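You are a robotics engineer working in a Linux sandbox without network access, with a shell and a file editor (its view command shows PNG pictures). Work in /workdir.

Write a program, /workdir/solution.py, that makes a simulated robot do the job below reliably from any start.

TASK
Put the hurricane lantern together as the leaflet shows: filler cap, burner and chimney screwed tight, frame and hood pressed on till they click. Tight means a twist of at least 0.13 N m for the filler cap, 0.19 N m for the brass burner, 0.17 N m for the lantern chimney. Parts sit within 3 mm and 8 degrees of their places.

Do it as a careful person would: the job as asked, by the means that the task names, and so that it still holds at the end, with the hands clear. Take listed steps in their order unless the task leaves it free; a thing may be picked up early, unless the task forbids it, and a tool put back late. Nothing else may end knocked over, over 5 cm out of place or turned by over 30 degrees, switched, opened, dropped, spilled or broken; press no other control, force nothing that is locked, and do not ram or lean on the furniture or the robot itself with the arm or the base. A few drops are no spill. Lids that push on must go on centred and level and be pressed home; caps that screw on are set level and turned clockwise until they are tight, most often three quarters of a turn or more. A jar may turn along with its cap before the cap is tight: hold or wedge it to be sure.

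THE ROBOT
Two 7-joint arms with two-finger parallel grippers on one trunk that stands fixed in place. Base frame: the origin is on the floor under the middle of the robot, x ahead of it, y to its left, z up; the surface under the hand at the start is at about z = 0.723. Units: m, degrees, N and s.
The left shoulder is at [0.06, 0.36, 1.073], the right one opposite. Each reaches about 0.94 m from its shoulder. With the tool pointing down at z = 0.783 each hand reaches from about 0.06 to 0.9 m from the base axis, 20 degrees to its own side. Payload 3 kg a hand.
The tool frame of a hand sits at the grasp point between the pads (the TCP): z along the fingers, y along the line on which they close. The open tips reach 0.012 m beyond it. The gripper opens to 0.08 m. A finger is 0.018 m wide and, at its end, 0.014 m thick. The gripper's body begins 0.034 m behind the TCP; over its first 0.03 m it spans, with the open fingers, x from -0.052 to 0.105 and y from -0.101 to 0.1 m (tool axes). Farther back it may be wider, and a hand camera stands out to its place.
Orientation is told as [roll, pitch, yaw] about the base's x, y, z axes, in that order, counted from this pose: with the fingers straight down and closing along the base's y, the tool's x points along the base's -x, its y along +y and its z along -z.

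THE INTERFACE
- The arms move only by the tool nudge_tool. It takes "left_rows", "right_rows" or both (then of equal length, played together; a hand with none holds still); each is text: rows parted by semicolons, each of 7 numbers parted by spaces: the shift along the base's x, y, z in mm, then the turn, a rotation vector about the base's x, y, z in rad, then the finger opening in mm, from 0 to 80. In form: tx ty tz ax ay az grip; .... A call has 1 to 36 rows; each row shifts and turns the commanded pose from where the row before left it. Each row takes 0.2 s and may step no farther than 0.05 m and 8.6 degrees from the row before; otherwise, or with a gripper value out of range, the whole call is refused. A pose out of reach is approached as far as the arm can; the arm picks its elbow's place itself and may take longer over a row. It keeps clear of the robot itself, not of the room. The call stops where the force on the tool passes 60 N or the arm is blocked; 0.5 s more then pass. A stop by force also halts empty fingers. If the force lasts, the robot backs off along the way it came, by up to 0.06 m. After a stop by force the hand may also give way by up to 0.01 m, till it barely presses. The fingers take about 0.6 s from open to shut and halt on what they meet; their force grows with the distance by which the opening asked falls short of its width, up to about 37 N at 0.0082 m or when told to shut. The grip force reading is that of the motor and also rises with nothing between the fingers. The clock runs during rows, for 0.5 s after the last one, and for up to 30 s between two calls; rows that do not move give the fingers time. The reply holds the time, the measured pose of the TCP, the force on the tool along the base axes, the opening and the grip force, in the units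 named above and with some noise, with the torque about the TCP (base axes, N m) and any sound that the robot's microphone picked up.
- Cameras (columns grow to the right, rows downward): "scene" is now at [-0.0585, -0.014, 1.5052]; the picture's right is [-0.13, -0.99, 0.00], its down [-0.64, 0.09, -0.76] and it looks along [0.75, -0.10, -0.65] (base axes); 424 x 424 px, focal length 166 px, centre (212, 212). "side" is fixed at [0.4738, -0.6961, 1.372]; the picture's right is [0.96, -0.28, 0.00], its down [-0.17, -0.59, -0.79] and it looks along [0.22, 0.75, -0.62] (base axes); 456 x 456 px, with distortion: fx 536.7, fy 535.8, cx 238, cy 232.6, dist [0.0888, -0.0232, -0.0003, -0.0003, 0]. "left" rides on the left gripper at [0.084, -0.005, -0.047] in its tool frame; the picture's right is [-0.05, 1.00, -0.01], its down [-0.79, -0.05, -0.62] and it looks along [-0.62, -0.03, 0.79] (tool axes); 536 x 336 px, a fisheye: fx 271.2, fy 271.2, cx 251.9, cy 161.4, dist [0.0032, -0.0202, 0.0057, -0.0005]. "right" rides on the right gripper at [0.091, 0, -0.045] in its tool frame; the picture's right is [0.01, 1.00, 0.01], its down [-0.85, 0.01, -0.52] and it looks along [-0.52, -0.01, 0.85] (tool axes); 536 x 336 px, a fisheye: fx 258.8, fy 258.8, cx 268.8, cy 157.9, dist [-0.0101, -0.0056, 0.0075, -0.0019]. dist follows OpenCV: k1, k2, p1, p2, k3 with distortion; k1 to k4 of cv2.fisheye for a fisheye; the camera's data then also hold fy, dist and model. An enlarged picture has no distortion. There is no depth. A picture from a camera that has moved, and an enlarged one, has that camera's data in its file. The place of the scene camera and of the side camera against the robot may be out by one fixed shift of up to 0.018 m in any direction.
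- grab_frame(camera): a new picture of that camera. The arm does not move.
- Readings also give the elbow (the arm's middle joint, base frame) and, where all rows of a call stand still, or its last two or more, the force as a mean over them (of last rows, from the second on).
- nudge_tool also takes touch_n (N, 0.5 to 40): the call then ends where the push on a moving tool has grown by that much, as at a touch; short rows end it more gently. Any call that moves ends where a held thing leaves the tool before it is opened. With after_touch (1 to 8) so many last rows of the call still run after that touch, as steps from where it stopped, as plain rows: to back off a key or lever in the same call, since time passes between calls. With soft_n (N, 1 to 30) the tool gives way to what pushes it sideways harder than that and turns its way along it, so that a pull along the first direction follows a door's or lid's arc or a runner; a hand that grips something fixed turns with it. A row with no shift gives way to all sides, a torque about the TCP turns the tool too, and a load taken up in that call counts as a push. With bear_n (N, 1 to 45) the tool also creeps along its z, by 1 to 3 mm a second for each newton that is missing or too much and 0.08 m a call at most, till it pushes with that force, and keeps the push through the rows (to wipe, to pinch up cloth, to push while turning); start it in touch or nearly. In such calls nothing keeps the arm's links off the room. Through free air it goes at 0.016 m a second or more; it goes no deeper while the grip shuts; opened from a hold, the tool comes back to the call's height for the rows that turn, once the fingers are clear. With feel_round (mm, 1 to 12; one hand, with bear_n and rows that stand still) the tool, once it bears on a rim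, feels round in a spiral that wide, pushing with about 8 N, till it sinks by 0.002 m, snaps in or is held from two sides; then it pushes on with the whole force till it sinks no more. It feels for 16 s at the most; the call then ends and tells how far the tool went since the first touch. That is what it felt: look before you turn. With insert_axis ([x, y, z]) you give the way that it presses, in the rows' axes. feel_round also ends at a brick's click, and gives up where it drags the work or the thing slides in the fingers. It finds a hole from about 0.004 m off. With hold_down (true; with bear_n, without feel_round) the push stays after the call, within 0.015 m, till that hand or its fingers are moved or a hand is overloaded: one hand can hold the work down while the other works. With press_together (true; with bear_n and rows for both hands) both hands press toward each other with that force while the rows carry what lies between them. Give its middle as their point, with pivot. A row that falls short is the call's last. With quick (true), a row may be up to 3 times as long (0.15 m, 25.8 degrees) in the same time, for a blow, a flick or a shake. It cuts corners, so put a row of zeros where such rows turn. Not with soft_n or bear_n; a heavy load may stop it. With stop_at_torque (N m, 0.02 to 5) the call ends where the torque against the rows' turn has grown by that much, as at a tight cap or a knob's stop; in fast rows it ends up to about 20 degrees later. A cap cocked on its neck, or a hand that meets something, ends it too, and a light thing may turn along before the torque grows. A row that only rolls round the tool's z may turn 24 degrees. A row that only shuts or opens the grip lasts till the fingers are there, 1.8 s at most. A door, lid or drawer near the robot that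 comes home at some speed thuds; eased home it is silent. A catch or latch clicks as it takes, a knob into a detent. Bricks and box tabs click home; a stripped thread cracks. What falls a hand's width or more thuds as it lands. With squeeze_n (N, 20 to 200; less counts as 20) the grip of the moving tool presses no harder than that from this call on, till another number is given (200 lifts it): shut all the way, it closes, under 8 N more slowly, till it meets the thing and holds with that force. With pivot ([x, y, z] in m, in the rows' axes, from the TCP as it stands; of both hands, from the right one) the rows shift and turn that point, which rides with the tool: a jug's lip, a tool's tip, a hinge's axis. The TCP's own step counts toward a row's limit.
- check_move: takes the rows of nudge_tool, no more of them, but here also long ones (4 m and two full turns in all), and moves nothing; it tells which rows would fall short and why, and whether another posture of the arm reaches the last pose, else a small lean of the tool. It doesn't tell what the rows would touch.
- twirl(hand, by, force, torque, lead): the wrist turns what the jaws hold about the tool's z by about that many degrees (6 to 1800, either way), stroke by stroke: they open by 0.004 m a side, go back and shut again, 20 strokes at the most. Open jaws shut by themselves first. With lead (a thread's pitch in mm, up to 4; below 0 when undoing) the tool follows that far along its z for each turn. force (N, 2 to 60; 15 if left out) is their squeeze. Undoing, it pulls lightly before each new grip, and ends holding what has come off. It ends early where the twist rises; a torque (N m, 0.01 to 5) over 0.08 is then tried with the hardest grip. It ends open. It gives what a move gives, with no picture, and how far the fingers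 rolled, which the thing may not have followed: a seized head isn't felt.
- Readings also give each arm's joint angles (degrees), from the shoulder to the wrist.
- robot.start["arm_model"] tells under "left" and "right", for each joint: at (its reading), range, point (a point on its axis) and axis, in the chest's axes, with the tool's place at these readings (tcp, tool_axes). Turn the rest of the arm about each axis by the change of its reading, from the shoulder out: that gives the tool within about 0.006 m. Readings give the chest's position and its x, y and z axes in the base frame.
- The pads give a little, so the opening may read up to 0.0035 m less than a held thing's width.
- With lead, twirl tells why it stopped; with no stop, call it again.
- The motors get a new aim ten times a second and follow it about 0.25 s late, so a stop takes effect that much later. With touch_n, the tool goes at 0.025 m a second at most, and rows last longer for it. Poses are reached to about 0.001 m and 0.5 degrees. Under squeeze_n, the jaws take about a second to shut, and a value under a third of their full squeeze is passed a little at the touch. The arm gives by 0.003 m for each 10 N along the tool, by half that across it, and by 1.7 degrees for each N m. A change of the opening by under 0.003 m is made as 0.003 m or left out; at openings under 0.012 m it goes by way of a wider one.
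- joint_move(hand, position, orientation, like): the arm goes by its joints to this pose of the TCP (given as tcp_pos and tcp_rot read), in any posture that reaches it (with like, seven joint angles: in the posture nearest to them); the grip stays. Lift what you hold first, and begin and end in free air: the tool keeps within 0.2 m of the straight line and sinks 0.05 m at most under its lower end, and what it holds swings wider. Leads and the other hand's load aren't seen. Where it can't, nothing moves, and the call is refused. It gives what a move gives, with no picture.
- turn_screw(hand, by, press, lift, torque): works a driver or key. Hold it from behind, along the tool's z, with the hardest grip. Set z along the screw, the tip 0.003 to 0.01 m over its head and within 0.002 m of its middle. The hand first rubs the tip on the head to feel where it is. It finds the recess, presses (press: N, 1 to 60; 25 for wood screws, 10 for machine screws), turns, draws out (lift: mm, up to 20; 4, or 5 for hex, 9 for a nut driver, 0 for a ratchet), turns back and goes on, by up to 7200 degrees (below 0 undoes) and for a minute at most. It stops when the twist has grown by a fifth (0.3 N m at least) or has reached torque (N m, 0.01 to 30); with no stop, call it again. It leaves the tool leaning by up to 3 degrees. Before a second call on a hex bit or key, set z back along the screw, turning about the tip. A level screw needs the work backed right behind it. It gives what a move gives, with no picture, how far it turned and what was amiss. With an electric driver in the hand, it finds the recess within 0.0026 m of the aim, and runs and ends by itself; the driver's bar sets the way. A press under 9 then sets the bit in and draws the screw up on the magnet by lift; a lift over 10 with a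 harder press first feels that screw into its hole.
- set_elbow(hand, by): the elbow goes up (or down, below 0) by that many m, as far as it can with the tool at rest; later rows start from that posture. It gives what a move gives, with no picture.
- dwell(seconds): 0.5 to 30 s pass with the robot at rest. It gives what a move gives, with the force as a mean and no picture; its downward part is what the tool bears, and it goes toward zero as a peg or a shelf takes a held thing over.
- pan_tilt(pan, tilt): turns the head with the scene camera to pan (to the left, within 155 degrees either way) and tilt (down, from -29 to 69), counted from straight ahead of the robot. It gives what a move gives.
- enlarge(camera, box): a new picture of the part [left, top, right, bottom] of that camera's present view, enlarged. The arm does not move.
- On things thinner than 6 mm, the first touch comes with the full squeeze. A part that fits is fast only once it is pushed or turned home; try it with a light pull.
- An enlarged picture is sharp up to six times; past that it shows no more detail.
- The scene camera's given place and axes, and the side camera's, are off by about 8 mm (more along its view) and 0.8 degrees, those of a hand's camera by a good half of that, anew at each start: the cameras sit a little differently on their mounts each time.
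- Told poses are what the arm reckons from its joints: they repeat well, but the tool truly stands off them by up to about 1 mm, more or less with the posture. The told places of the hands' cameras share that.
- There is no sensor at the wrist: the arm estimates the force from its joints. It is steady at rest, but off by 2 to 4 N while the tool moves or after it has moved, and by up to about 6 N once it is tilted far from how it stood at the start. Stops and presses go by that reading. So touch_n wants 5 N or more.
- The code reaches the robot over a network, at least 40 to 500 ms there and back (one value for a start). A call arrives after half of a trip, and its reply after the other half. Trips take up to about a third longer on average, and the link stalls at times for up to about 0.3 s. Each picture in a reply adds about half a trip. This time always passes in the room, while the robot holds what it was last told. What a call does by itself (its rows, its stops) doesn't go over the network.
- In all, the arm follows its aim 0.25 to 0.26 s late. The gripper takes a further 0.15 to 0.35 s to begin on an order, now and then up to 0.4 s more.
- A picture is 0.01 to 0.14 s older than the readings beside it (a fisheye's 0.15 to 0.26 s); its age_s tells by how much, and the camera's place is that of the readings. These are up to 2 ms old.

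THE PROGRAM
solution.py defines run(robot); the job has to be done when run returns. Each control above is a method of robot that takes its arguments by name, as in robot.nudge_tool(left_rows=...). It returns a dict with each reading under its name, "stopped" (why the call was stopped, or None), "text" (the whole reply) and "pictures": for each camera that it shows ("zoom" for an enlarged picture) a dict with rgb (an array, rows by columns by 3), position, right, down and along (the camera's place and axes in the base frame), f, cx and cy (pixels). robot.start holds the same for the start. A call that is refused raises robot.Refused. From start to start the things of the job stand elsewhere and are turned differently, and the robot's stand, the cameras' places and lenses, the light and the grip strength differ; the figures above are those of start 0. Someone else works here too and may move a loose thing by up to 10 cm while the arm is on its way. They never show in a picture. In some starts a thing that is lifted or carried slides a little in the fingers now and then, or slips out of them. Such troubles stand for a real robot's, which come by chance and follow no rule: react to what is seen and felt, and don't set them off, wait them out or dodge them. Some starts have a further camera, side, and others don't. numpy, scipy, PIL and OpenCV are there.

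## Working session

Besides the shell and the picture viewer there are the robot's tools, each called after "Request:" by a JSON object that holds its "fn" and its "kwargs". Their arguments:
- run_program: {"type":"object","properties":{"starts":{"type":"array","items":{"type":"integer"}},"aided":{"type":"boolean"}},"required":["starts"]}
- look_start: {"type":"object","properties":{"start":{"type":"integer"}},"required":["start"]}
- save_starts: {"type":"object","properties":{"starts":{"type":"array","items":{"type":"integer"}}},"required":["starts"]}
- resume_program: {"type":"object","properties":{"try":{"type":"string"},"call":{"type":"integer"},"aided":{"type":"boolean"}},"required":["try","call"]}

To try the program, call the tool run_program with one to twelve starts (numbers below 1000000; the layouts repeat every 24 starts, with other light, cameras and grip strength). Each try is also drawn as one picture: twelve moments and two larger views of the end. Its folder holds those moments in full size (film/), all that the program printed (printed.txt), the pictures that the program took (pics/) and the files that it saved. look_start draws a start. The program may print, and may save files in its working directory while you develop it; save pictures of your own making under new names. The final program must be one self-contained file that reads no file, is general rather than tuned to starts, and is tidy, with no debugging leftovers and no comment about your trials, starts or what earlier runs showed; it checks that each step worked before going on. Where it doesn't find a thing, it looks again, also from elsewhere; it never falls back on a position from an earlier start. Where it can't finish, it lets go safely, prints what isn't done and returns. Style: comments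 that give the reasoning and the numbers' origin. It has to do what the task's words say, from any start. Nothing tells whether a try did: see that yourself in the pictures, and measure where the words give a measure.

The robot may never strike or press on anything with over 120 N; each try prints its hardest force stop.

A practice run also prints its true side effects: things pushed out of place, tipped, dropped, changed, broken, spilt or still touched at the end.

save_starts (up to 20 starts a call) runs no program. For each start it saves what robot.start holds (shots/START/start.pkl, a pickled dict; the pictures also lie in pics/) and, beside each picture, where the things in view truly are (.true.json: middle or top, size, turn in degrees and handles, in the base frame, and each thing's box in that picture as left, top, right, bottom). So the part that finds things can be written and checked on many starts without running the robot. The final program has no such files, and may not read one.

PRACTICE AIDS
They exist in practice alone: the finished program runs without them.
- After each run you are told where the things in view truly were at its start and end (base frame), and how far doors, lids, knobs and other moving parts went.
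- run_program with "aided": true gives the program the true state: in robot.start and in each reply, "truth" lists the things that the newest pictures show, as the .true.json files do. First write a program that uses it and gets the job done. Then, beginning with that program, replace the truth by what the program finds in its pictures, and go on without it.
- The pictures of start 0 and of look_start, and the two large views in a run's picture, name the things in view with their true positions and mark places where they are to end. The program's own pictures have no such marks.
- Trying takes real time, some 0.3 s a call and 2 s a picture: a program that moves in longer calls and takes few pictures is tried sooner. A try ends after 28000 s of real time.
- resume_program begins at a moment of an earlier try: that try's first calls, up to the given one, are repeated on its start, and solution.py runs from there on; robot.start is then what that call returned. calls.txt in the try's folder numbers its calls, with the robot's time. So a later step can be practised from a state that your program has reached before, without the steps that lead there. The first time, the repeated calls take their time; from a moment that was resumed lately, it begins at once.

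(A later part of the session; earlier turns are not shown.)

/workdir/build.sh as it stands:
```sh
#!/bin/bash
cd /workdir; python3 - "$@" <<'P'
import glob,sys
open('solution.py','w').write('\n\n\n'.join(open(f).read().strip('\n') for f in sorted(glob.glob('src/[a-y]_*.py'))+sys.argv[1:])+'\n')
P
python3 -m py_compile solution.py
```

```bash
cd /workdir && cat src/f_bench.py
```

```text
# --------------------------------------------------------------------------------------
# The bench: what stands where, and how a hand gets about over it.
# --------------------------------------------------------------------------------------

TABLE_Z = 723.0  # as the task tells it, good to 10 mm; the tank's foot then tells it better
# Where the cameras go to look the table over (x, y, height over it), and where to if that was not enough.
SURVEYS = [[(560, 390, 397), (560, 180, 397), (560, -230, 397), (560, -30, 397)],
           [(610, 500, 380), (590, 290, 380), (560, 80, 380), (610, -340, 380), (590, -130, 380)]]
ANY_TURN = range(0, 360, 6)
ODD_TILTS = (20, 45, 70, 110, 135, 160)  # of a part that leans on something


class Relief:
    """The height of everything on the table, in cells of 2 mm: tight, and with room to spare."""
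    XS, YS = np.arange(200, 1150, 2), np.arange(-800, 900, 2)

    def __init__(self, board, things, clear=None):
        cells = grid(self.XS, self.YS, [0]).reshape(len(self.XS), -1, 3)
        along, across, _ = np.moveaxis(board.pose.local(cells), -1, 0)
        half = board.shape.cloud.max(0)
        behind, beside = along - half[0], abs(across) - half[1]
        ground = board.pose.p[2] - BOARD_THICKNESS * ((abs(along) > half[0]) | (beside > 0))
        tops = np.zeros(ground.shape, np.float32)
        for thing in things:
            np.maximum.at(tops, self.cell(thing.cloud), thing.cloud[:, 2])
        # What stands round the board is not charted. Whatever is beside it is taken for 65 mm
        # high, and behind it the leaflet for leaning back; but none of it stands where a part does.
        uncharted = np.maximum(65 * (beside > 20), np.clip(2.2 * (behind - 25), 0, 260))
        prop = 0
        if clear is not None:
            beyond = (cells - clear.pose(2 * clear.shape.middle))[..., :2] @ unit(clear.pose.axis[:2])
            prop = uncharted * clear.propped * (beyond > -1)
            uncharted = uncharted * (np.linalg.norm((cells - clear.middle)[..., :2], axis=-1) > clear.shape.radius + 20)
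        disc = cv2.getStructuringElement(cv2.MORPH_ELLIPSE, (13, 13))
        self.tight = np.maximum(ground + prop, cv2.dilate(tops, np.ones((3, 3))))
        self.doubtful = ground + uncharted
        self.roomy = np.maximum(self.doubtful, cv2.dilate(tops, disc) + 6)

    def cell(self, points):
        return tuple(np.clip((points[..., k] - axis[0] + 1) // 2, 0, len(axis) - 1).astype(np.int16)
                     for k, axis in enumerate((self.XS, self.YS)))

    def depths(self, points):
        """How deep points lie under the tight relief, and under the roomy one."""
        cell = self.cell(points)
        return self.tight[cell] - points[..., 2], self.roomy[cell] - points[..., 2]

    def costs(self, arm, poses, opening):
        """How bad each tool pose is: about 1 for being a little cramped, endless out of reach."""
        joints, slack = arm.solve(poses)
        costs = np.full(len(poses), np.inf)
        good = np.flatnonzero(slack > 4)
        if len(good):
            bulk = arm.bulk([poses[k] for k in good], joints[good], hand_points(opening))
            tight, roomy = self.depths(bulk)
            doubtful = self.doubtful[self.cell(bulk)] - bulk[..., 2]
            costs[good] = (25 * np.clip(tight.max(1), 0, 30) + np.clip(roomy, 0, 8).sum(1) / 100
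                           + 10 * ramp(doubtful.max(1), 0, 30) + 3 * ramp(slack[good], 25, 4) ** 2)
        return costs


class Bench:
    def __init__(self, robot):
        self.link = Link(robot)
        self.arms = [Arm(self.link, "left"), Arm(self.link, "right")]
        self.arm = self.arms[0]  # the one at work; the other is parked
        # The tank with all that has been put on it, and the parts that are still to go on.
        self.lantern, *self.loose = make_parts(1.0)
        self.board = self.stands = None
        self.load = self.hold = None  # the part in the hand, and its pose in the tool's axes
        self.measured_by = None  # the arm that measured the lantern's pose last

    # ---- getting about

    def standing(self, but=None):
        things = [self.lantern, self.stands, *self.loose]
        return [thing for thing in things if thing and thing.pose and thing not in (but, self.load)]

    def relief(self, but=None):
        board = self.board or Thing(make_board(2.0)[0], Pose([650, 0, TABLE_Z + 15]))
        return Relief(board, self.standing(but), but)

    def travel(self, goal, arm=None):
        """Up as far as need be, across and down. The tool turns as it would if the joints went
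        straight from one posture to the other, which keeps the wrist off its stops."""
        arm = arm or self.arm
        start = arm.pose
        first, last = arm.solve([start, goal])[0]
        first[6] += 2 * np.pi * round((arm.read("joint angles")[6] - np.degrees(first[6])) / 360)  # at which stop
        count = 2 + int(max(start.gap(goal)[0] / 25, np.degrees(abs(last - first)[4:].max()) / 7))
        shares = np.linspace(0, 1, count)
        joints = first + shares[:, None] * (last - first)
        path = [Pose(start.toward(goal, share).p, R) for share, R in zip(shares, arm.chain(joints)[1])]
        points = np.vstack([hand_points(opening) for opening in np.linspace(arm.width, arm.opening, 3)])
        if self.load:
            points = np.vstack([points, self.hold(self.load.shape.cloud)])
        depths = self.relief().depths(arm.bulk(path, arm.solve(path)[0], points))[1].max(1)
        heights = np.array([pose.p[2] for pose in path])
        needs = heights + depths + 10
        if self.load:  # kept low for as long as can be, it comes to less harm if it falls
            rises = np.maximum.accumulate(np.r_[heights[0], needs, heights[-1], heights[-1]])[3:] - heights
        else:
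            rises = np.maximum(needs[needs > heights].max(initial=0) - heights, 0)
        arm.raise_elbow()
        arm.move(*(pose.moved(rise * Z) for pose, rise in zip(path, rises)), goal.moved(rises[-1] * Z),
                 step=26 if self.load else 40)
        if rises[-1]:  # coming down at 60 mm a second, the hand stops short of 120 N on something unforeseen
            arm.raise_elbow()
            arm.move(*(goal.moved(rise * Z) for rise in (36, 24, 12, 0) if rise < rises[-1]), step=26)
        arm.aim = arm.aim.toward(arm.pose, 0.25)  # in free air, errors of this reckoning fade

    def park(self, arm):
        """Beside the table, out of the other arm's way."""
        pose = Pose([450, 420 * arm.side, TABLE_Z + 290], tool_axes(0))
        if arm.pose.gap(pose)[0] > 20:
            self.travel(pose, arm)
        arm.unwind()

    def use(self, arm):
        for other in self.arms:
            if other is not arm:
                self.park(other)
        self.arm = arm

    def nearer_arm(self, point):
        return min(self.arms, key=lambda arm: arm.distance(point))

    # ---- close looks

    def look_from(self, thing, turn, distance=190, margin=12):
        """A picture of a thing from one side (turn) of the arm's bearing: as steep and as near as
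        the arm's reach and the things in the way allow."""
        arm, middle, radius = self.arm, thing.middle, thing.shape.extent + margin
        poses, wishes = [], []
        for more, lean, aside in itertools.product((0, 40, 90, 150), (0, 10, 20, 30, 40), (0, -15, 15, 40)):
            R = tool_axes(arm.bearing(middle) + turn + aside * np.sign(turn), lean)
            ray = R @ about(Y, -28) @ Z  # midway between the picture's upper edge and the fingertips
            poses.append(Pose(middle - (max(distance, 2.5 * radius) + more) * ray - R @ arm.camera_seat.p, R))
            wishes.append(more / 50 + abs(lean - 5) / 15 + abs(aside) / 15)
        sights = np.linspace(middle, [pose(arm.camera_seat.p) for pose in poses], 60)
        blocked = (self.relief(thing).depths(sights)[0] > 0).any(0)
        costs = self.relief().costs(arm, poses, arm.opening) + wishes + 6 * blocked
        if not np.isfinite(costs.min()):
            raise Trouble("it is too far away to look at")
        self.travel(poses[costs.argmin()])
        return arm.look(middle, radius)

    def look_round(self, thing, margin=12):
        self.arm.opening = 80
        return [self.look_from(thing, turn, margin=margin) for turn in (-25, 25)]

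    def locate(self, part):
        """Measures a loose part from two sides. If it may have tumbled, how it lies is settled afresh."""
        tumbled = part.handled or part.fallen
        views = [view.past(*self.standing(part)) for view in self.look_round(part, 30 if tumbled else 12)]
        guesses = [part.pose]
        if tumbled:
            steps = np.arange(-25, 26, 2)
            floor = grid(steps, steps, (-1.5, 1.5)) + [*part.middle[:2], part.cloud[:, 2].min()]
            guesses += search(part.shape, views, floor, orientations(part.shape, {*part.rests, *ODD_TILTS}), slack=2)
            guesses += [part.flipped(guess) for guess in guesses]
        fits = [fit(part.shape, views, guess, blurs=WIDE) for guess in guesses]
        # If it has only been nudged, a fit tends to lean toward it, and does better from there.
        fits.append(fit(part.shape, views, part.pose.moved(fits[0].pose(part.shape.middle) - part.middle), blurs=WIDE))
        found = max(fits, key=lambda found: found.evidence)
        if part.name == "guard" and found.pose.axis @ (Z - 0.3 * X) < 0:  # its ends are alike: the handier is its top
            found.pose = part.flipped(found.pose)
        if found.pose.tilt < 3:
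            upright = fit(part.shape, views, Pose(found.pose.p, swing(found.pose.axis, Z) @ found.pose.R), tilt=FIXED)
            found = upright if upright.support > 0.8 * found.support else found
        if found.support < 0.6 * part.clarity:
            part.mistaken.append(part.pose)
            raise Trouble("it is not where it was seen")
        part.pose = levelled(found.pose) if part.shape.is_round else found.pose

    def measure_lantern(self, newest=None):
        """Measures the lantern from two sides, with the part that has just been put on it in view."""
        lantern = self.lantern
        added = [Thing(newest.shape, lantern.pose @ newest.seat)] if newest else []
        whole = Thing(lantern.shape.joined(newest.shape, newest.seat), lantern.pose) if newest else lantern
        views = self.look_round(whole)
        self.follow_lantern([view.past(*added) for view in views], ANY_TURN)
        self.measured_by = self.arm
        return views

    def follow_lantern(self, views, turns=(), **options):
        found = self.fit_lantern(views, turns, **options)
        if found.support < 0.25:
            raise Trouble("the lantern is not where it was seen")
        self.lantern.pose = found.pose

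    def fit_lantern(self, views, turns, **options):
        """If it may have turned by one of these angles: first its axis, then which way round it stands."""
        shape, guess = self.lantern.shape, self.lantern.pose
        if turns:
            axis = fit(shape.core(), views, guess, blurs=(6, 4, 2.5, 1.5), tilt=FIXED, **options).pose
            guess = likeliest(shape, views, [axis @ Pose(R=about(Z, turn)) for turn in turns], blur=2)
        return fit(shape, views, guess, blurs=WIDE, tilt=FIXED, **options)

    def calibrate(self, arm, first):
        """Finds how a hand's camera truly sits, from its own fingers and from the tank, far and near.
        The first hand also measures the tank's size, which is returned."""
        self.use(arm)
        views, fingers = [], []
        for turn, distance, arm.opening in ((0, 330, 10), (-35, 190, 40), (35, 190, 80)):
            views.append(self.look_from(self.lantern, turn, distance))
            view = arm.look(arm.pose(-8 * Z), arm.width / 2 + 34, at_fingers=True)
            fingers.append((view, finger_outline(arm.width), arm.pose))
        steps = np.arange(-13, 14)
        shifts = grid(steps, steps, 1.3 * steps)
        hits, tried = sum(view.tally_edges(shape, pose.p - shifts @ view.told.R.T, pose.R, 0.6)
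                          for view, shape, pose in fingers)
        arm.mount.error = np.r_[shifts[np.argmax(hits / (tried + 60))], 0, 0, 0]
        freedom = {"scale_spread": 0.03} if first else {"shift": 0.3}
        guess = self.fit_lantern(views, ANY_TURN, **freedom).pose if first else self.lantern.pose
        found = fit(self.lantern.shape, views, guess, blurs=(2, 1.2, 1.2, 0.7, 0.7, 0.4, 0.25, 0.25), tilt=FIXED,
                    mount=arm.mount, anchors=fingers, **freedom)
        if found.support < 0.4:
            raise Trouble("what looked like the tank is something else")
        self.lantern.pose, self.measured_by = found.pose, arm
        return found.scale

    # ---- looking the table over

    def scan(self, viewpoints):
        """Four enlarged pictures from each viewpoint, with the fingers leaned back out of the way."""
        views, R = [], tool_axes(0, -8)
        for x, y, height in viewpoints:
            eye = np.array([x, y, TABLE_Z + height])
            self.use(self.nearer_arm(eye))
            self.arm.opening = 80
            self.travel(Pose(eye - R @ self.arm.camera_seat.p, R))
            views += [self.arm.look(spot, 140) for spot in grid((x + 70, x + 265), (y - 110, y + 110), [TABLE_Z])]
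        for arm in self.arms:
            samples = [chroma(view.rgb[::8, ::8]) for view in views if view.mount is arm.mount]
            arm.mount.tint = np.median(samples, (0, 1, 2))
        return views

    def floor(self, step, lift=0.0, zones=("board", "beside")):
        """Points all over these zones of the table. The third is "behind", where the leaflet stands."""
        if not self.board:
            return grid(np.arange(495, 990, step), np.arange(-540, 720, step), [TABLE_Z + BOARD_THICKNESS])
        points = grid(np.arange(480, 1010, step), np.arange(-540, 720, step), [self.board.pose.p[2] + lift])
        own, half = self.board.pose.local(points)[:, :2], self.board.shape.cloud.max(0)[:2]
        zone = np.select([(abs(own) < half).all(1), own[:, 0] < half[0] + 30], ["board", "beside"], "behind")
        points[zone != "board", 2] -= BOARD_THICKNESS
        return points[np.isin(zone, zones)]

    def find_lantern(self, views):
        core = self.lantern.shape.core()
        poses = search(core, views, self.floor(4), [np.eye(3)], slack=4 if self.board else 7, count=1)
        if not poses:
            raise Trouble("the tank is nowhere to be seen")
        self.lantern.pose = poses[0]

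    def set_up(self, viewpoints):
        """Finds the tank, checks both cameras on it, and then finds the board and the parts."""
        views = self.scan(viewpoints)
        self.lantern, *self.loose = make_parts(1.0)
        self.find_lantern(views)
        near, far = sorted(self.arms, key=lambda arm: arm.distance(self.lantern.middle))
        scale, pose = self.calibrate(near, first=True), self.lantern.pose
        self.lantern, *self.loose = make_parts(scale)
        self.lantern.pose = pose
        self.calibrate(far, first=False)
        for view in views:
            view.clue_maps.clear()

        rim, stands = make_board(scale)
        floor = pose.p + grid(np.arange(-130, 100, 5), np.arange(-200, 200, 5), [0])
        poses = search(rim, views, floor, [about(Z, turn) for turn in np.arange(-15, 16, 1.5)], slack=4, count=1)
        found = fit(rim, views, poses[0], blurs=(3, 2, 1), shift=(10, 10, FIXED), tilt=FIXED) if poses else None
        if not found or found.support < 0.3:
            raise Trouble("the felt board is nowhere to be seen")
        self.board, self.stands = Thing(rim, found.pose), Thing(stands, found.pose)
        self.find_parts(views)

    def survey(self, viewpoints):
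        """Looks the table over again, after something has been moved or dropped. Finds the lantern,
        and returns the pictures."""
        views = self.scan(viewpoints)
        self.find_lantern(views)
        self.follow_lantern(showing(views, self.lantern.middle), ANY_TURN)
        self.measured_by = None
        return views

    def find_parts(self, views):
        """The big, plainly seen parts come first, so that their knobs are not taken for small parts.
        A merit is about 0.6 for the true part and under 0.3 for a chance likeness."""
        views = [view.past(self.lantern) for view in views]
        for view in views:
            view.erase(self.lantern)
            view.erase(Thing(Shape(self.stands.shape.bodies[:3]), self.stands.pose))  # the empty ones
        for part in sorted(self.loose, key=lambda part: (part.name == "globe", -part.shape.extent)):
            pose, merit = None, 0.2
            for likelihood, pictures, guesses in self.guesses(part, views):
                for guess in guesses:
                    seeing = showing(pictures, guess(part.shape.middle))
                    found = fit(part.shape, seeing, guess, blurs=(3, 2, 1.2, 0.7, 0.5), shift=(10, 10, 2)).pose
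                    doubts = sum(found.gap(wrong)[0] < part.shape.extent for wrong in part.mistaken)
                    doubts += abs(found.tilt - guess.tilt) / 20
                    worth = likelihood * likeness(part.shape, seeing, found) / part.clarity * 0.7 ** doubts
                    if worth > merit:
                        pose, merit = found, worth
                if merit > 0.34:
                    break
            part.pose = pose
            for view in views if merit > 0.3 else ():
                view.erase(part)

    def guesses(self, part, views):
        """Poses to try, the likelier ones first, with the pictures to try them in. The frame mostly lies on its
        side and the plate on its stand. Else a part stands, unless it has fallen or leans on something. Behind
        the board, it may well be one of the leaflet's drawings. Out of the hand, it may have fallen on the lantern."""
        step = 4 if part.name == "frame" else 2.5

        def resting(tilts, colour=None, **where):
            turns = orientations(part.shape, tilts)
            return search(part.shape, views, self.floor(step, **where), turns, step, colour=colour)

        if part.pose:
            yield 1.0, views, [part.pose]
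        if part.name in ("frame", "plate"):
            yield 1.0, views, resting(part.rests[:1], lift=14 * (part.name == "plate"))
        yield 1.0, views, resting([0])
        yield 1.0 if part.handled else 0.75, views, resting(part.rests, zones=["board"])
        yield 0.7, views, resting(part.rests, zones=["beside"])
        yield 0.85, views, resting(ODD_TILTS)
        yield 0.7, views, resting(part.rests[:1], colour="any")  # the light may falsify it
        yield 0.6, views, resting({0, part.rests[0]}, zones=["behind"])
        if part.handled:
            self.use(self.nearer_arm(self.lantern.middle))
            views = [view.past(self.lantern) for view in self.look_round(self.lantern, part.shape.extent)]
            for view in views:
                view.erase(self.lantern, faces=False)
            steps = np.arange(-75, 76, step)
            turns = orientations(part.shape, {0, *part.rests, *ODD_TILTS})
            yield 1.0, views, search(part.shape, views, self.lantern.pose.p + grid(steps, steps, [0]), turns, step,
                                     relief=Relief(self.board, [self.lantern]))


def showing(views, point):
    return [view for view in views if view.shows(point[None])[0]]
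```

```bash
cd /workdir && cat src/g_handling.py
```

```text
# --------------------------------------------------------------------------------------
# Handling: choosing a grasp, picking a part up and lowering it into its seat.
# --------------------------------------------------------------------------------------

TOUCH = 6  # N, just over what the force reading wanders by on the move
EMPTY = 0.4  # shut jaws read 0; with the guard's wire sunk into their pads, about 1
# Where to try again if a part stops on a rim. The seats leave 0.5 to 1.4 mm of play.
HOPS = [0 * X] + [radius * about(Z, turn) @ X for radius, turns in (
    (0.9, (0, 180, 60, 240, 120, 300)), (1.7, (0, 180, 35, 215, 145, 325, 90, 270))) for turn in turns]


# An arm, its grip, the tool's pose in the part's axes, and where the part goes: to its seat, or aside.
Plan = collections.namedtuple("Plan", "cost arm grip grasp goal aside")
BLOCKED = 100  # the cost of a hand that would stand 4 mm deep in something
HARD = 70  # more than the longest way to right a part costs


def cheapest(plans):
    return min(plans, key=lambda plan: plan.cost)


@contextlib.contextmanager
def supposing(thing, pose):
    """For planning: as if a thing stood at that pose, or (None) were not there."""
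    thing.pose, pose = pose, thing.pose
    yield
    thing.pose = pose


def gaps(spots, points):
    """How far each spot is from the nearest of the points, seen from above; more than 120 mm makes no odds."""
    return np.minimum(cKDTree(points[:, :2]).query(spots[:, :2], distance_upper_bound=120)[0], 120)


def awkwardness(arm, tools):
    """Other things being equal, the fingers point down and the camera is on the robot's side."""
    return [angle_between(tool.axis, -Z) / 60 + (wrap(heading(tool.R[:, 1]) - 90 - arm.bearing(tool.p)) / 130) ** 2
            for tool in tools]


class Fitter(Bench):
    def __init__(self, robot):
        super().__init__(robot)
        self.spot = None  # where the lantern is to be built
        self.origin = self.grip = None  # where the part in the hand was taken from, and how
        self.stray = 0 * X  # how far off the lantern's axis the next part's mate has come to rest

    # ---- planning

    def grasp_costs(self, arm, part, grip, pose):
        """The tool poses of a grip on a part that stands so, and their costs by azimuth and lean."""
        tools = [pose @ grip.grasp(*way) for way in itertools.product(part.azimuths, grip.leans)]
        costs = self.relief(part).costs(arm, tools, grip.opening) + awkwardness(arm, tools)
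        return tools, costs.reshape(len(part.azimuths), -1)

    def plan(self, part, goal, arms):
        """The arm and the grasp that suit both where a part is and where it is to go, and the goal
        turned about its axis as suits them. Only for the tank does that turn matter."""
        turns, plans = wrap(part.azimuths - part.azimuths[:, None]), []
        for arm, (rank, grip) in itertools.product(arms, enumerate(part.grips)):
            taking, leaving = (self.grasp_costs(arm, part, grip, pose)[1]
                               for pose in (part.pose, goal.moved(grip.short * Z)))
            costs = taking[:, None] + leaving + abs(turns[..., None]) / 25 * (part is self.lantern)
            take, leave, lean = np.unravel_index(costs.argmin(), costs.shape)
            plans.append(Plan(costs.min() + 8 * rank + 0.3 * (arm is not self.arm), arm, grip,
                              grip.grasp(part.azimuths[take], grip.leans[lean]),
                              goal @ Pose(R=about(Z, turns[take, leave])), aside=False))
        return cheapest(plans)

    def free_spots(self, part):
        """A few spots apart on the felt, and how bad each is: cramped, or hard to reach from above."""
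        spots = self.felt(part.shape.extent + 20)
        costs = 20 * ramp(gaps(spots, self.clutter(part)) - part.shape.extent, 60, 0) ** 2
        costs += (np.maximum(np.min([arm.distance(spots) for arm in self.arms], 0) - 700, 0) / 25) ** 2
        costs += 30 * (gaps(spots, part.middle[None]) < 60) * (not part.fallen)  # else it is moved for nothing
        for _ in range(6):
            spot = spots[costs.argmin()]
            yield spot, costs.min()
            costs = costs + BLOCKED * (gaps(spots, spot[None]) < 60)

    def rightings(self, part, arms):
        """Ways to leave a part at the origin. The hand leans one way to take it and the other way to let it go,
        so that it then drops to the most upright rest that it can."""
        for arm, grip in itertools.product(arms, part.usable_grips):
            hand = hand_points(grip.opening)
            for lean, taking in zip(grip.leans, self.grasp_costs(arm, part, grip, part.pose)[1].T):
                grasp = grip.grasp(part.azimuths[taking.argmin()], lean)
                for end_lean in range(-60, 90, 5) if taking.min() < BLOCKED else ():
                    R = about(grip.PIVOT, end_lean) @ DOWN @ grasp.R.T
                    goal = Pose(part.shape.rest(R), R)
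                    fall = max(0, 1 - (goal @ grasp)(hand)[:, 2].min())  # if the hand meets the felt first
                    rest = part.rest_from(goal.tilt)
                    wish = (rest - part.rests[0]) / 4 + abs(goal.tilt - rest) / 6 + (fall / 8) ** 2
                    yield Plan(taking.min() + wish, arm, grip, grasp, goal.moved(fall * Z), aside=True)

    def plan_aside(self, part, arms):
        """The best way to set a part down on free felt, for a better grasp or out of the way."""
        places, cramped = zip(*((Pose(spot, about(Z, yaw)), cost)
                                for spot, cost in self.free_spots(part) for yaw in range(0, 360, 20)))
        relief, best = self.relief(part), Plan(BLOCKED, *[None] * 5)
        for way in sorted(self.rightings(part, arms), key=lambda way: way.cost):
            if way.cost + min(cramped) > best.cost - 2:
                break
            goals = [place @ way.goal for place in places]
            tools = [goal @ way.grasp for goal in goals]
            costs = way.cost + relief.costs(way.arm, tools, way.grip.opening) + awkwardness(way.arm, tools) + cramped
            for k in costs.argsort()[:12]:
                if costs[k] < best.cost - 2:
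                    best = cheapest([best, way._replace(cost=costs[k] + self.sequel(part, goals[k]), goal=goals[k])])
        return best

    def sequel(self, part, goal):
        """How much worse than usual the next grasp will be, if a part is let go there."""
        with supposing(part, part.settled(goal, self.board.pose.p[2])):
            if part.fallen:
                cost = min(self.grasp_costs(arm, part, grip, part.pose)[1].min()
                           for arm in self.arms for grip in part.spare_grips[:1])
            else:
                cost = self.plan_direct(part, self.arms).cost
        return np.clip(cost - 15, 0, 30)

    def plan_direct(self, part, arms):
        """Held by one side, a part is let go with a finger close to what it goes over: no fault of the grasp."""
        return self.plan(part, self.seat(part, part.entry if part.off_axis else part.lowered), arms)

    def next_plan(self, part, arms):
        """Straight to its seat, unless a part has fallen or cannot go there in any grasp that it now allows."""
        direct = self.plan_direct(part, arms)
        if direct.cost < BLOCKED / 2 and not part.fallen:
            return direct
        return cheapest([direct._replace(cost=max(direct.cost, HARD)), self.plan_aside(part, arms)])

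    def gettable(self, part):
        return any(way.cost < HARD - 15 for way in self.rightings(part, self.arms))

    def obstacle(self, part):
        """The nearest thing that can be carried off and without which a hand could get at the part."""
        things = [thing for thing in self.standing(part) if thing is not self.stands and thing.grips]
        for thing in sorted(things, key=lambda thing: gaps(part.middle[None], thing.cloud)[0])[:3]:
            with supposing(thing, None):
                if self.gettable(part):
                    return thing

    def plan_shove(self, part):
        """The arm, the pose of its shut fingers and the way to push a part to where a hand can get at it.
        Along its axis is best, since it does not roll then."""
        cloud, before, after = part.cloud, self.relief(), self.relief(part)
        level = max(cloud[:, 2].min() + 2.5, cloud[:, 2].max() - 40)  # low, but with the palm over the part
        ways = sorted((about(Z, turn) @ X for turn in range(0, 360, 20)),
                      key=lambda way: way[0] / 4 - abs(way @ part.pose.axis))
        for length, way, arm in itertools.product((40, 80, 120), ways, self.arms):
            if after.depths(np.linspace(cloud + 8 * way, cloud + length * way, 8))[0].max() > 3:
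                continue
            tip = np.r_[(part.middle - (((part.middle - cloud) @ way).max() + 20) * way)[:2], level]
            stances = [DOWN, tool_axes(arm.bearing(tip), 42), *(tool_axes(yaw, 25) for yaw in range(-120, 121, 40))]
            tools = [Pose(tip - TIP * R[:, 2], R @ about(Z, turn)) for R in stances for turn in range(0, 360, 30)]
            tools = [tool.moved(abs(tool.R[2, :2]) @ FINGER[0][1][:2] * Z) for tool in tools]  # by its low corner
            costs = before.costs(arm, tools, 0) + awkwardness(arm, tools)
            costs += after.costs(arm, [tool.moved((length + 8) * way) for tool in tools], 0)
            with supposing(part, part.pose.moved(length * way)):
                if costs.min() < 20 and self.gettable(part):
                    return arm, tools[costs.argmin()], length * way

    def plan_rake(self, guard, frame, arms):
        """How to hold the frame with one leg 22 mm deep in the guard, just inside its near side. The legs
        slant no more than the reach asks for. The other one keeps away from the leaflet, and is raised
        over what stands beside the board."""
        side, plans = np.sign(self.board.pose.local(guard.middle)[1]), []
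        for arm, slant in itertools.product(arms, (10, 20, 30, 40, 50)):
            out = about(Z, arm.bearing(guard.middle))
            R = out @ about(Y, -slant) @ about(X, 28 * side) @ about(Z, 90)
            hook = guard.pose(2 * guard.shape.middle) - (guard.shape.radius - 14) * out @ X
            plan = self.plan(frame, Pose(hook - R @ [-side * SOCKET_X, 0, 22], R), [arm])
            plans.append(plan._replace(cost=plan.cost + slant / 2))
        return cheapest(plans)

    def seat(self, part, height):
        """Over the part's seat, with its foot at this height over the tank's."""
        return self.lantern.pose @ Pose([*part.seat.p[:2], height])

    def felt(self, margin):
        half = self.board.shape.cloud.max(0) - margin
        return self.board.pose(grid(np.arange(-half[0], half[0], 6), np.arange(-half[1], half[1], 6), [0]))

    def behind_board(self, part):
        return self.board.pose.local(part.cloud)[:, 0].min() - self.board.shape.cloud[:, 0].max()

    def clutter(self, but):
        return np.vstack([thing.cloud for thing in self.standing(but)])

    def choose_spot(self):
        """Where to build: on the felt, near enough for one hand to work on it from straight above and for
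        the other to reach it, and where the growing lantern bars the way to no part."""
        radius = self.lantern.shape.radius
        spots = self.felt(radius + 6)
        # With the fingers straight down, a hand reaches 790 mm from its shoulder.
        near, far = np.sort([arm.distance(spots) for arm in self.arms], 0)
        costs = (np.maximum(near - 720, 0) / 25) ** 2 + (np.maximum(far - 760, 0) / 60) ** 2
        costs += 30 * ramp(gaps(spots, self.clutter(self.lantern)) - radius, 30, 0) ** 4
        top = self.lantern.shape.height
        for part in self.loose:
            options = []
            for arm, grip in itertools.product(self.arms, part.usable_grips) if part.pose else ():
                with supposing(self.lantern, None):
                    tools, own = self.grasp_costs(arm, part, grip, part.pose)
                best = own.argsort(None)[:25]
                tools = [tools[k] for k in best]
                bulks = arm.bulk(tools, arm.solve(tools)[0], hand_points(grip.opening))
                for cost, bulk in zip(own.flat[best], bulks):
                    if cost < min(own.min() + 10, HARD):
                        room = gaps(spots, bulk[bulk[:, 2] < spots[0, 2] + top + 8]) - radius
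                        options.append(cost + 10 * ramp(room, 20, -20) ** 2 + 20 * part.handled * (room < 12))
            costs += np.min(options, 0) if options else 0
            top = max(top, part.seat.p[2] + part.shape.height)
        spot = spots[costs.argmin()]
        # The filler neck faces the robot, and the frame will stand across the way that the hands come.
        return Pose(spot, about(Z, np.mean([arm.bearing(spot) for arm in self.arms]) - 90))

    # ---- picking up

    def pick(self, part, plan):
        if not plan.cost < BLOCKED:
            raise Trouble("no hand can get at it")
        arm, self.grip, grasp = plan.arm, plan.grip, plan.grasp
        arm.opening = self.grip.opening
        tool = part.pose @ grasp
        self.travel(tool.moved((part.cloud[:, 2].max() + TIP + 10 - tool.p[2]) * Z))
        # A last look: someone may have moved the part, and the arm's error differs with its posture.
        view = arm.look(part.middle, part.shape.extent + 12).past(*self.standing(part))
        found = fit(part.shape, [view], part.pose, shift=0.6, tilt=0.3)
        if found.support < (0.3 if part.propped else 0.5) * part.clarity or found.pose.gap(part.pose)[0] > 3:
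            raise Trouble("it has been moved")
        part.pose, tool = found.pose, found.pose @ grasp
        arm.move(tool.moved((arm.aim.p[2] - tool.p[2]) * Z))
        tool = tool.moved(-self.grip.feel * Z)
        if arm.move(tool, step=4, touch_n=TOUCH):
            if arm.pose.p[2] > tool.p[2] + 7:
                raise Trouble("the fingers met something on the way down to it")
            arm.shift(0.4 * Z)
        elif self.grip.feel:  # off its stand, the plate would show the finger its hole's edge
            arm.shift(1.2 * Z)
        arm.move(jaws=0, squeeze_n=part.squeeze)
        self.load, self.hold, self.origin = part, arm.pose.inverse() @ part.pose, part.pose
        self.hold.p[1] = grasp.inverse().p[1]  # the fingers centre it
        part.handled = True
        self.check_grip()
        arm.shift((8 if part is self.lantern else 20) * Z)
        self.check_hold()

    def check_grip(self):
        """The pads give, so the opening may read up to 3.5 mm under the part's width."""
        if not max(EMPTY, self.grip.width - 3.5) < self.arm.width < self.grip.width + 3:
            raise Trouble("it is not in the fingers as it should be")

    def check_hold(self):
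        """Measures how the part sits in the fingers: much as it was taken, unless it has slid."""
        self.check_grip()
        arm, shape = self.arm, self.load.shape
        guess = arm.pose @ self.hold
        views = [arm.look(guess(shape.middle), shape.extent + 12)]
        accounts = {fit(shape, views, guess.moved(-slide * Z), shift=(0.5, 0.5, 0.5 + slide / 4), tilt=1.5):
                    1.07 if slide else 1.0 for slide in (0, 3, 6, 9)}

        def best():
            """Each account of it has to fit the picture so much better as it is farther fetched."""
            return max(accounts, key=lambda one: one.support / (accounts[one] + one.pose.gap(guess)[1] / 50)).pose

        accounts[fit(shape, views, best(), blurs=(6, *WIDE), shift=4, tilt=10)] = 1.13
        self.hold = arm.pose.inverse() @ best()

    @property
    def carried(self):
        return Thing(self.load.shape, self.arm.pose @ self.hold)

    # ---- putting down

    def release(self, way=25 * Z):
        self.load.pose = self.carried.pose
        self.arm.ease(jaws=max(self.grip.opening, self.arm.width + 8))
        self.load = None
        self.arm.shift(way, step=8)

    def set_down(self, pose):
        """The fingers then back out along their own line, in case the part has toppled against them."""
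        self.travel(pose.moved(8 * Z) @ self.hold.inverse())
        self.arm.shift(-11 * Z, step=2, touch_n=TOUCH + 2)
        self.release(5 * Z - 30 * self.arm.pose.axis)

    def over_seat(self, R, height, hop=0 * X):
        """The tool's pose that holds the part over its seat, turned so and with its foot at this height."""
        foot, aside = self.seat(self.load, height).p, self.lantern.pose.R @ self.stray + hop
        if self.load.name == "frame":  # its pins keep to the sockets, while its collar leans to find the globe
            R, aside = swing(Z, COLLAR * Z + aside + hop / 2) @ R, hop / 2
        return Pose(foot + aside, R) @ self.hold.inverse()

    def sight_lantern(self, touched=True):
        """Measures the lantern from where the hand is, past the part that it holds over it."""
        view = self.arm.look(self.seat(self.load, self.load.seat.p[2]).p, 80).past(self.carried)
        if len(Match(view, self.lantern.shape, self.lantern.pose, 1.0, 0).points) > 40:  # a level hand sees past it
            with contextlib.suppress(Trouble if touched else ()):  # a thread that has caught lifts the lantern
                self.follow_lantern([view], shift=0.7)

    def lower(self, R, hop, again=True):
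        """Takes aim and lowers the part in the hand till it touches. Tells how much too soon that was."""
        arm, part = self.arm, self.load
        self.check_hold()
        self.sight_lantern(touched=again)
        lowered = part.lowered + self.grip.short
        arm.move(self.over_seat(R, part.entry + 3, hop))
        arm.move(self.over_seat(R, lowered - (0 if part.off_axis else 2.5), hop), step=2, touch_n=TOUCH)
        level = self.seat(part, lowered).p[2]
        if part.name == "globe" and self.carried.pose.p[2] - level > part.snag:  # it has next to no play
            arm.feel_round(4)
        return self.carried.pose.p[2] - level

    def insert(self, part, R):
        """Lowers the part in the hand, turned so, till it is in its seat or can fall there."""
        self.travel(self.over_seat(R, part.entry + 12))
        stops, stands = [], []
        for hop in HOPS:
            stops.append(self.lower(R, hop, again=bool(stops)))
            if stops[-1] <= part.snag:
                break
            stands.append(self.lantern.pose.p[:2])
            if np.linalg.norm(stands[-1] - stands[0]) > 6:
                raise Trouble("it pushes the lantern about")
            self.arm.move(self.over_seat(R, part.entry + 4, hop))
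        else:
            if not (part.twist or part.off_axis):  # these may yet drop in as they are turned or let go
                raise Trouble("it does not go in")
            self.lower(R, HOPS[np.argmax(np.array(stops) < min(stops) + 1)])
        if part.name == "globe":  # the plate and the cone come along to the middle, where the frame's collar will be
            self.sight_lantern()
            self.arm.shift((self.lantern.pose.p - self.carried.pose(self.grip.height * Z)) * [1, 1, 0], step=1)
        self.release()

    def move_tank(self):
        """Brings the tank to the spot to build on. From far off, a hand can only draw it nearer, and
        needs a second go to turn it."""
        self.spot = self.spot or self.choose_spot()
        tank, spot = self.lantern, self.spot
        for _ in range(4):
            distance, angle = tank.pose.gap(spot)
            if distance < 12 and angle < 18:
                return
            self.take_over(self.plan(tank, spot, self.arms).arm)
            plan = self.plan(tank, spot, [self.arm])
            self.pick(tank, plan)
            self.set_down(plan.goal)
            tank.pose = plan.goal
            self.measure_lantern()
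        raise Trouble("it does not stay where it is put")

    def take_over(self, arm, newest=None):
        """Each arm errs in its own way, so it measures the lantern for itself."""
        self.use(arm)
        if self.measured_by is not arm:
            self.measure_lantern(newest)

    def size_up(self, part, planner):
        """A plan that rests on a close look by the arm that is to carry it out."""
        plan = planner(part, self.arms)
        self.take_over(plan.arm if plan.cost < BLOCKED else self.nearer_arm(part.middle))
        self.locate(part)
        return planner(part, [self.arm])

    def put_aside(self, part, plan):
        self.pick(part, plan)
        self.set_down(plan.goal)
        part.pose = part.settled(plan.goal, self.board.pose.p[2])

    def clear_away(self, thing):
        if thing is self.lantern:
            self.spot = None
            self.move_tank()
        else:
            self.put_aside(thing, self.size_up(thing, self.plan_aside))

    def shove(self, part, arm, tool, way):
        self.use(arm)
        arm.opening = 0
        self.travel(tool.moved(20 * Z))
        if not arm.move(tool, tool.moved(way + 8 * unit(way)), step=3, touch_n=2 * TOUCH):
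            part.pose = part.pose.moved(way)
        arm.shift(20 * Z - 3 * unit(way))

    def rake(self, guard, frame):
        """With the frame for a hook, draws a guard that stands beyond reach up to the board;
        or, if that was not enough, over the board's edge."""
        plan = self.size_up(frame, functools.partial(self.plan_rake, guard))
        self.pick(frame, plan)
        tool, way, gap = plan.goal @ self.hold.inverse(), -self.board.pose.R[:, 0], self.behind_board(guard)
        self.travel(tool.moved(30 * Z))
        pull = gap + 12 if gap > 8 else 70  # the leg has about 10 mm of play in it
        self.arm.move(tool, tool.moved(pull * way), step=3, touch_n=2 * TOUCH)
        guard.pose = guard.pose.moved((self.arm.pose.p - tool.p - 10 * way) * [1, 1, 0])
        self.arm.shift(35 * Z - 12 * way)
        self.set_down(self.origin)

    def put_on(self, part):
        if not part.pose:
            raise Trouble("it is nowhere to be seen")
        for other in self.loose[:0:-1]:  # whatever has fallen on the lantern comes off first
            if other.pose and np.hypot(*self.lantern.pose.local(other.middle)[:2]) < self.lantern.shape.radius:
                self.clear_away(other)
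        for _ in range(6):  # from upside down, it takes two or three goes to right a part
            plan = self.size_up(part, self.next_plan)
            if plan.cost >= HARD and self.next_plan(part, self.arms).cost < plan.cost - 1:
                continue  # it is for the other arm
            hard = plan.cost >= HARD and not self.gettable(part)
            if hard and part.name == "guard" and not part.fallen and self.behind_board(part) > -3:
                self.rake(*self.loose[:2])
            elif hard and (push := self.plan_shove(part)):
                self.shove(part, *push)
            elif hard and (obstacle := self.obstacle(part)):
                self.clear_away(obstacle)
            elif plan.aside:
                self.put_aside(part, plan)
            else:
                self.pick(part, plan)
                return self.insert(part, plan.goal.R)
        raise Trouble("it cannot be got into a good grasp")

    def let_go(self):
        """Puts back what is still in the hand, and draws the hand away."""
        arm = self.arm
        if self.load and arm.width > EMPTY:
            try:
                arm.shift(10 * Z)
                self.set_down(self.origin)
            except Trouble:  # then down where it is
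                if self.load:
                    drop = self.carried.cloud[:, 2].min() - self.board.pose.p[2]
                    self.load = None
                    arm.shift(-drop * Z, touch_n=TOUCH + 2)
        self.load = None
        arm.ease(jaws=arm.width + 8)
        with contextlib.suppress(Trouble):  # a joint may be at its stop
            arm.shift(30 * Z)
        self.park(arm)
```

```bash
cd /workdir && cat src/h_job.py; head -40 src/a_geometry.py
```

```text
# --------------------------------------------------------------------------------------
# The job: each part in the leaflet's order is put on, made fast and checked.
# --------------------------------------------------------------------------------------

STROKE = 106  # degrees that the fingers can turn round the burner without meeting the filler cap
PITCH = 2.0
ATTEMPTS = 6


class Job(Fitter):
    def __init__(self, robot):
        super().__init__(robot)
        self.placed = []  # each part that is on, with the lantern's shape and stray before it
        self.mishaps = collections.Counter()

    def upright_tool(self, part, height, turn=0.0):
        """Fingertips at this height on the part's axis, closing along the line of the sockets.
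        Of the two ways round, this is the one nearer the middle of the wrist's range, 40 degrees clockwise."""
        yaw, easiest = heading(self.lantern.pose.R[:, 1]), self.arm.bearing(self.lantern.pose.p) - 40
        return Pose(self.seat(part, height + TIP).p, tool_axes(easiest + wrap(2 * (yaw - easiest)) / 2 + turn))

    def screw(self, part):
        """Turns the part clockwise, stroke by stroke, till it bears more than the twist asked for.
        The hand bears down meanwhile, so that the felt holds the tank. That slips at 0.015 to 0.02 N m
        for each newton, which also spares the thread; but from 15 to 23 N on the pads may slide down.
        Where they are too slippery for the torque reading to prove it, the felt is the gauge: a thread
        that has swung the pressed-down lantern round three times is tight."""
        self.take_over(self.nearer_arm(self.lantern.middle), part)
        arm, push, margin, gave, swings = self.arm, 19, 0.11, False, 0
        lowest = self.upright_tool(part, part.seat.p[2] + 2.5).p[2]
        for stroke in range(50):  # the longest thread takes 13 full ones
            foot = max(part.seat.p[2], part.lowered - stroke * PITCH * STROKE / 360)
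            start = self.upright_tool(part, foot + part.turn_grip.height, STROKE / 2)
            arm.opening = part.turn_grip.width + 10
            if gave or not stroke:
                self.travel(start.moved(25 * Z))
            arm.move(start @ Pose(R=about(Z, arm.rolled(start))), start, turn=22, jaws=0, squeeze_n=200)
            if abs(arm.width + 0.7 - part.turn_grip.width) > 2.8:
                raise Trouble("it is not on its neck")
            unloaded, untwisted, borne = arm.force, arm.twist, 0
            while borne < 3:  # in a short, slow roll the torque reading seldom wanders by over 0.1 N m
                arm.press(push, unloaded)
                if not arm.roll(8, 1.6, stop_at_torque=part.twist + margin):
                    break
                borne += 1
            tight, grown = borne == 3, max(arm.twist - untwisted, 0)
            if not (borne or gave or grown > 0.1):  # in a whole stroke it wanders more, so this stop proves nothing
                arm.roll(STROKE - arm.rolled(start), 9, stop_at_torque=0.21 - grown / 2)
            rubbed = arm.pose.p[2] < lowest  # fingertips that have slid onto the lantern feign a tight thread
            arm.ease(jaws=part.turn_grip.width + 10)
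            swung = self.follow_swing(Thing(part.shape, self.seat(part, foot))) > 3
            gave = rubbed or swung
            swings += swung and not rubbed
            if tight or gave:
                arm.shift(25 * Z, step=8)
            if (tight and not rubbed) or swings == 3:
                return
            if gave:
                push, margin = max(push - 4, 9) if rubbed else push + 3, max(margin - 0.02, 0.04)
                self.measure_lantern(part)
        raise Trouble("it does not get tight")

    def follow_swing(self, turned):
        """Finds how far the lantern has gone round, clockwise, with a part that was turned on it."""
        view = self.arm.look(self.lantern.middle, 90).past(turned)
        before = self.lantern.pose
        swung = [before.turned(about(Z, -turn), turned.pose.p) for turn in range(-9, STROKE + 9, 3)]
        self.lantern.pose = likeliest(self.lantern.shape, [view], swung)
        self.follow_lantern([view], shift=(3, 3, FIXED))
        return wrap(heading(before.R[:, 0]) - heading(self.lantern.pose.R[:, 0]))

    def press_home(self, part):
        """Presses on the part's top with the fingertips, ever harder, till it has clicked."""
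        self.take_over(self.nearer_arm(self.lantern.middle), part)
        arm = self.arm
        arm.opening = 20 if part.name == "frame" else 0  # on both sides of the collar, or on the knob
        start = self.upright_tool(part, part.lowered + part.shape.height + 8)
        self.travel(start.moved(10 * Z))
        arm.move(start)
        unloaded = arm.force
        if not arm.shift(-18 * Z, step=2, touch_n=TOUCH):
            raise Trouble("it is not on its seat")
        for push in range(12, 53, 8):  # a push fit takes 42 N at the most
            if not self.link.clicks:
                arm.press(push, unloaded, rounds=2)
        arm.move(arm.pose, start.moved(15 * Z))
        if not self.link.clicks:
            raise Trouble("it does not click")

    def coax(self, part):
        """The plate and the guard fall the last of their way, out of the fingers' reach, and may catch
        on one side. That side is pushed: the plate's down, the guard's inward, off the plate's rim."""
        self.take_over(self.nearer_arm(self.lantern.middle), part)
        arm, inward = self.arm, unit(part.pose.axis * [1, 1, 0])
        edge = part.pose(2 * part.shape.middle) - part.shape.radius * swing(Z, part.pose.axis) @ inward
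        if part.name == "guard":  # it drops in after 3 mm, and would meet the globe after 8
            first, last = edge - 13 * inward - 6 * Z, edge - 3.8 * inward - 6 * Z
        else:
            first, last = edge + 3 * inward + 5 * Z, np.r_[(edge + 3 * inward)[:2], self.seat(part, 0).p[2]]
            last[2] += part.seat.p[2] + part.shape.height
        tools = [Pose(first - TIP * R[:, 2], R) for turn in (0, 180) for lean in (0, 8)
                 for R in [tool_axes(heading(inward) + turn, lean)]]
        arm.opening = 0
        self.travel(tools[np.argmin(self.relief(part).costs(arm, tools, 0) + awkwardness(arm, tools))])
        arm.shift(last - first, step=1, touch_n=TOUCH)
        arm.shift(first - last, step=2)

    def inspect(self, part, leeway=2.0):
        """Looks for the part on the lantern, from two sides. Tells whether it is "home" (or no more than
        leeway over it), "askew" or "missing"."""
        views = [view.past(*self.standing(part)) for view in self.measure_lantern(part)]
        home, top = self.lantern.pose @ part.seat, 2 * part.shape.middle  # its top shows best
        found = max((fit(part.shape, views, home.moved(high * Z), tilt=3) for high in (0, 5, 12)),
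                    key=lambda found: found.support)
        *aside, high = found.pose(top) - home(top)
        if found.support < 0.55 * part.clarity or high < -3:  # what lies that deep is the part under it
            return "missing"
        part.pose = found.pose
        return "home" if high < leeway and np.hypot(*aside) < 2.7 and found.pose.tilt < 5 else "askew"

    def add(self, part):
        """Puts a part on, unless an earlier attempt has done so, makes it fast and checks that it is home."""
        to_go = part.lowered - part.seat.p[2] if part.twist or part.clicks else 0
        state = self.inspect(part, 2.0 + to_go) if part.handled else "missing"
        if state == "missing" or (state == "askew" and not part.off_axis):
            self.link.clicks = 0
            self.put_on(part)
        if part.twist:
            self.screw(part)
        if part.clicks and not self.link.clicks:
            self.press_home(part)
        state = self.inspect(part)
        for _ in range(4):
            if state == "askew" and part.off_axis:
                self.coax(part)
                state = self.inspect(part)
        if state != "home":
            raise Trouble(f"it is {state}")
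        self.adopt(part)

    def adopt(self, part):
        """From now on the part counts as part of the lantern."""
        lantern = self.lantern
        self.placed.append((part, lantern.shape, self.stray))
        lantern.shape = lantern.shape.joined(part.shape, part.seat, firmly=part.twist or part.clicks)
        self.loose.remove(part)
        self.stray = lantern.pose.local(part.middle) * [1, 1, 0] * (part.name in ("cone", "plate", "globe", "guard"))
        if part.name == "cap":  # it leaves no room for a finger on its side of the neck
            lantern.azimuths = lantern.azimuths[abs(wrap(2 * lantern.azimuths)) > 60]
        if part.name == "burner":  # it covers the neck, so the tank is now carried by its tube
            lantern.grips = [Grip(1.0, part.seat.p[2] + part.grips[0].height, part.grips[0].width)]
        if part.name == "cone":
            lantern.grips = []

    def recheck(self):
        """Till the frame is on, a mishap may knock off the guard, the globe or the plate.
        Each of them that is still home proves those under it."""
        while self.placed and self.placed[-1][0].name in ("guard", "globe", "plate"):
            part, self.lantern.shape, self.stray = self.placed.pop()
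            self.loose.insert(0, part)
            if self.inspect(part) == "home":
                return self.adopt(part)

    def advance(self):
        """The next step. The tank may have swung round with the cap or the burner."""
        if self.loose[0].name in ("cap", "burner", "wick") and not self.loose[0].handled:
            self.move_tank()
        self.add(self.loose[0])

    def persist(self, name):
        """Tries the next step till it works. After a mishap: let go, and look the table over afresh."""
        for attempt in range(ATTEMPTS - self.mishaps[name]):
            try:
                if attempt:
                    self.let_go()
                if not self.board:
                    self.set_up(SURVEYS[attempt % 2])
                elif attempt:
                    views = self.survey(SURVEYS[(attempt - 1) % 2])
                    self.recheck()
                    self.find_parts(views)
                return self.advance()
            except Trouble as trouble:
                self.mishaps[name] += 1
                print(f"{self.load.name if self.load else name}: {trouble}")
        raise Trouble(name)

    def assemble(self):
        while self.loose:
            self.persist(self.loose[0].name)


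def run(robot):
    job = Job(robot)
    try:
        job.assemble()
        print("The lantern is together.")
    except Trouble:
        print("Not put on:", ", ".join(part.name for part in job.loose))
    for _ in range(3):
        try:
            return job.let_go()
        except Trouble as trouble:
            print(f"drawing the hands back: {trouble}")
"""Puts the hurricane lantern together in the leaflet's order.

The parts are found by fitting their outlines to the edges in the hand cameras' pictures. The tank is
brought to a spot that both hands reach. Each part is then measured from close by, picked up, measured
again in the fingers, lowered into its seat, screwed tight or pressed home if it is of that kind, and
checked on the lantern. After a mishap the table is looked over afresh, and a fallen part is righted.
"""

import collections
import contextlib
import copy
import functools
import itertools
import re

import cv2
import numpy as np
from scipy.spatial import cKDTree
from scipy.spatial.transform import Rotation

# --------------------------------------------------------------------------------------
# Geometry. Lengths are in mm and angles in degrees, except where the robot is called.
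# --------------------------------------------------------------------------------------

X, Y, Z = np.eye(3)
DOWN = np.diag([-1.0, 1.0, -1.0])  # the tool's axes at roll = pitch = yaw = 0


def unit(v):
    return v / (np.linalg.norm(v, axis=-1, keepdims=True) + 1e-12)


def rot(vector):
    return Rotation.from_rotvec(vector).as_matrix()


def rotvec(matrix):
    return Rotation.from_matrix(matrix).as_rotvec()
```

```bash
cd /workdir && ./build.sh && wc -l solution.py && awk 'length>120' solution.py | wc -l && grep -n -i -E "truth|dbg|debug|open\(|pickle|resume|imwrite|start [0-9]" solution.py; python3 -m pyflakes solution.py 2>/dev/null; cp solution.py /tmp/solution_048.py; rm -rf /tmp/src_048; cp -r src /tmp/src_048
```

```text
2049 solution.py
0
```

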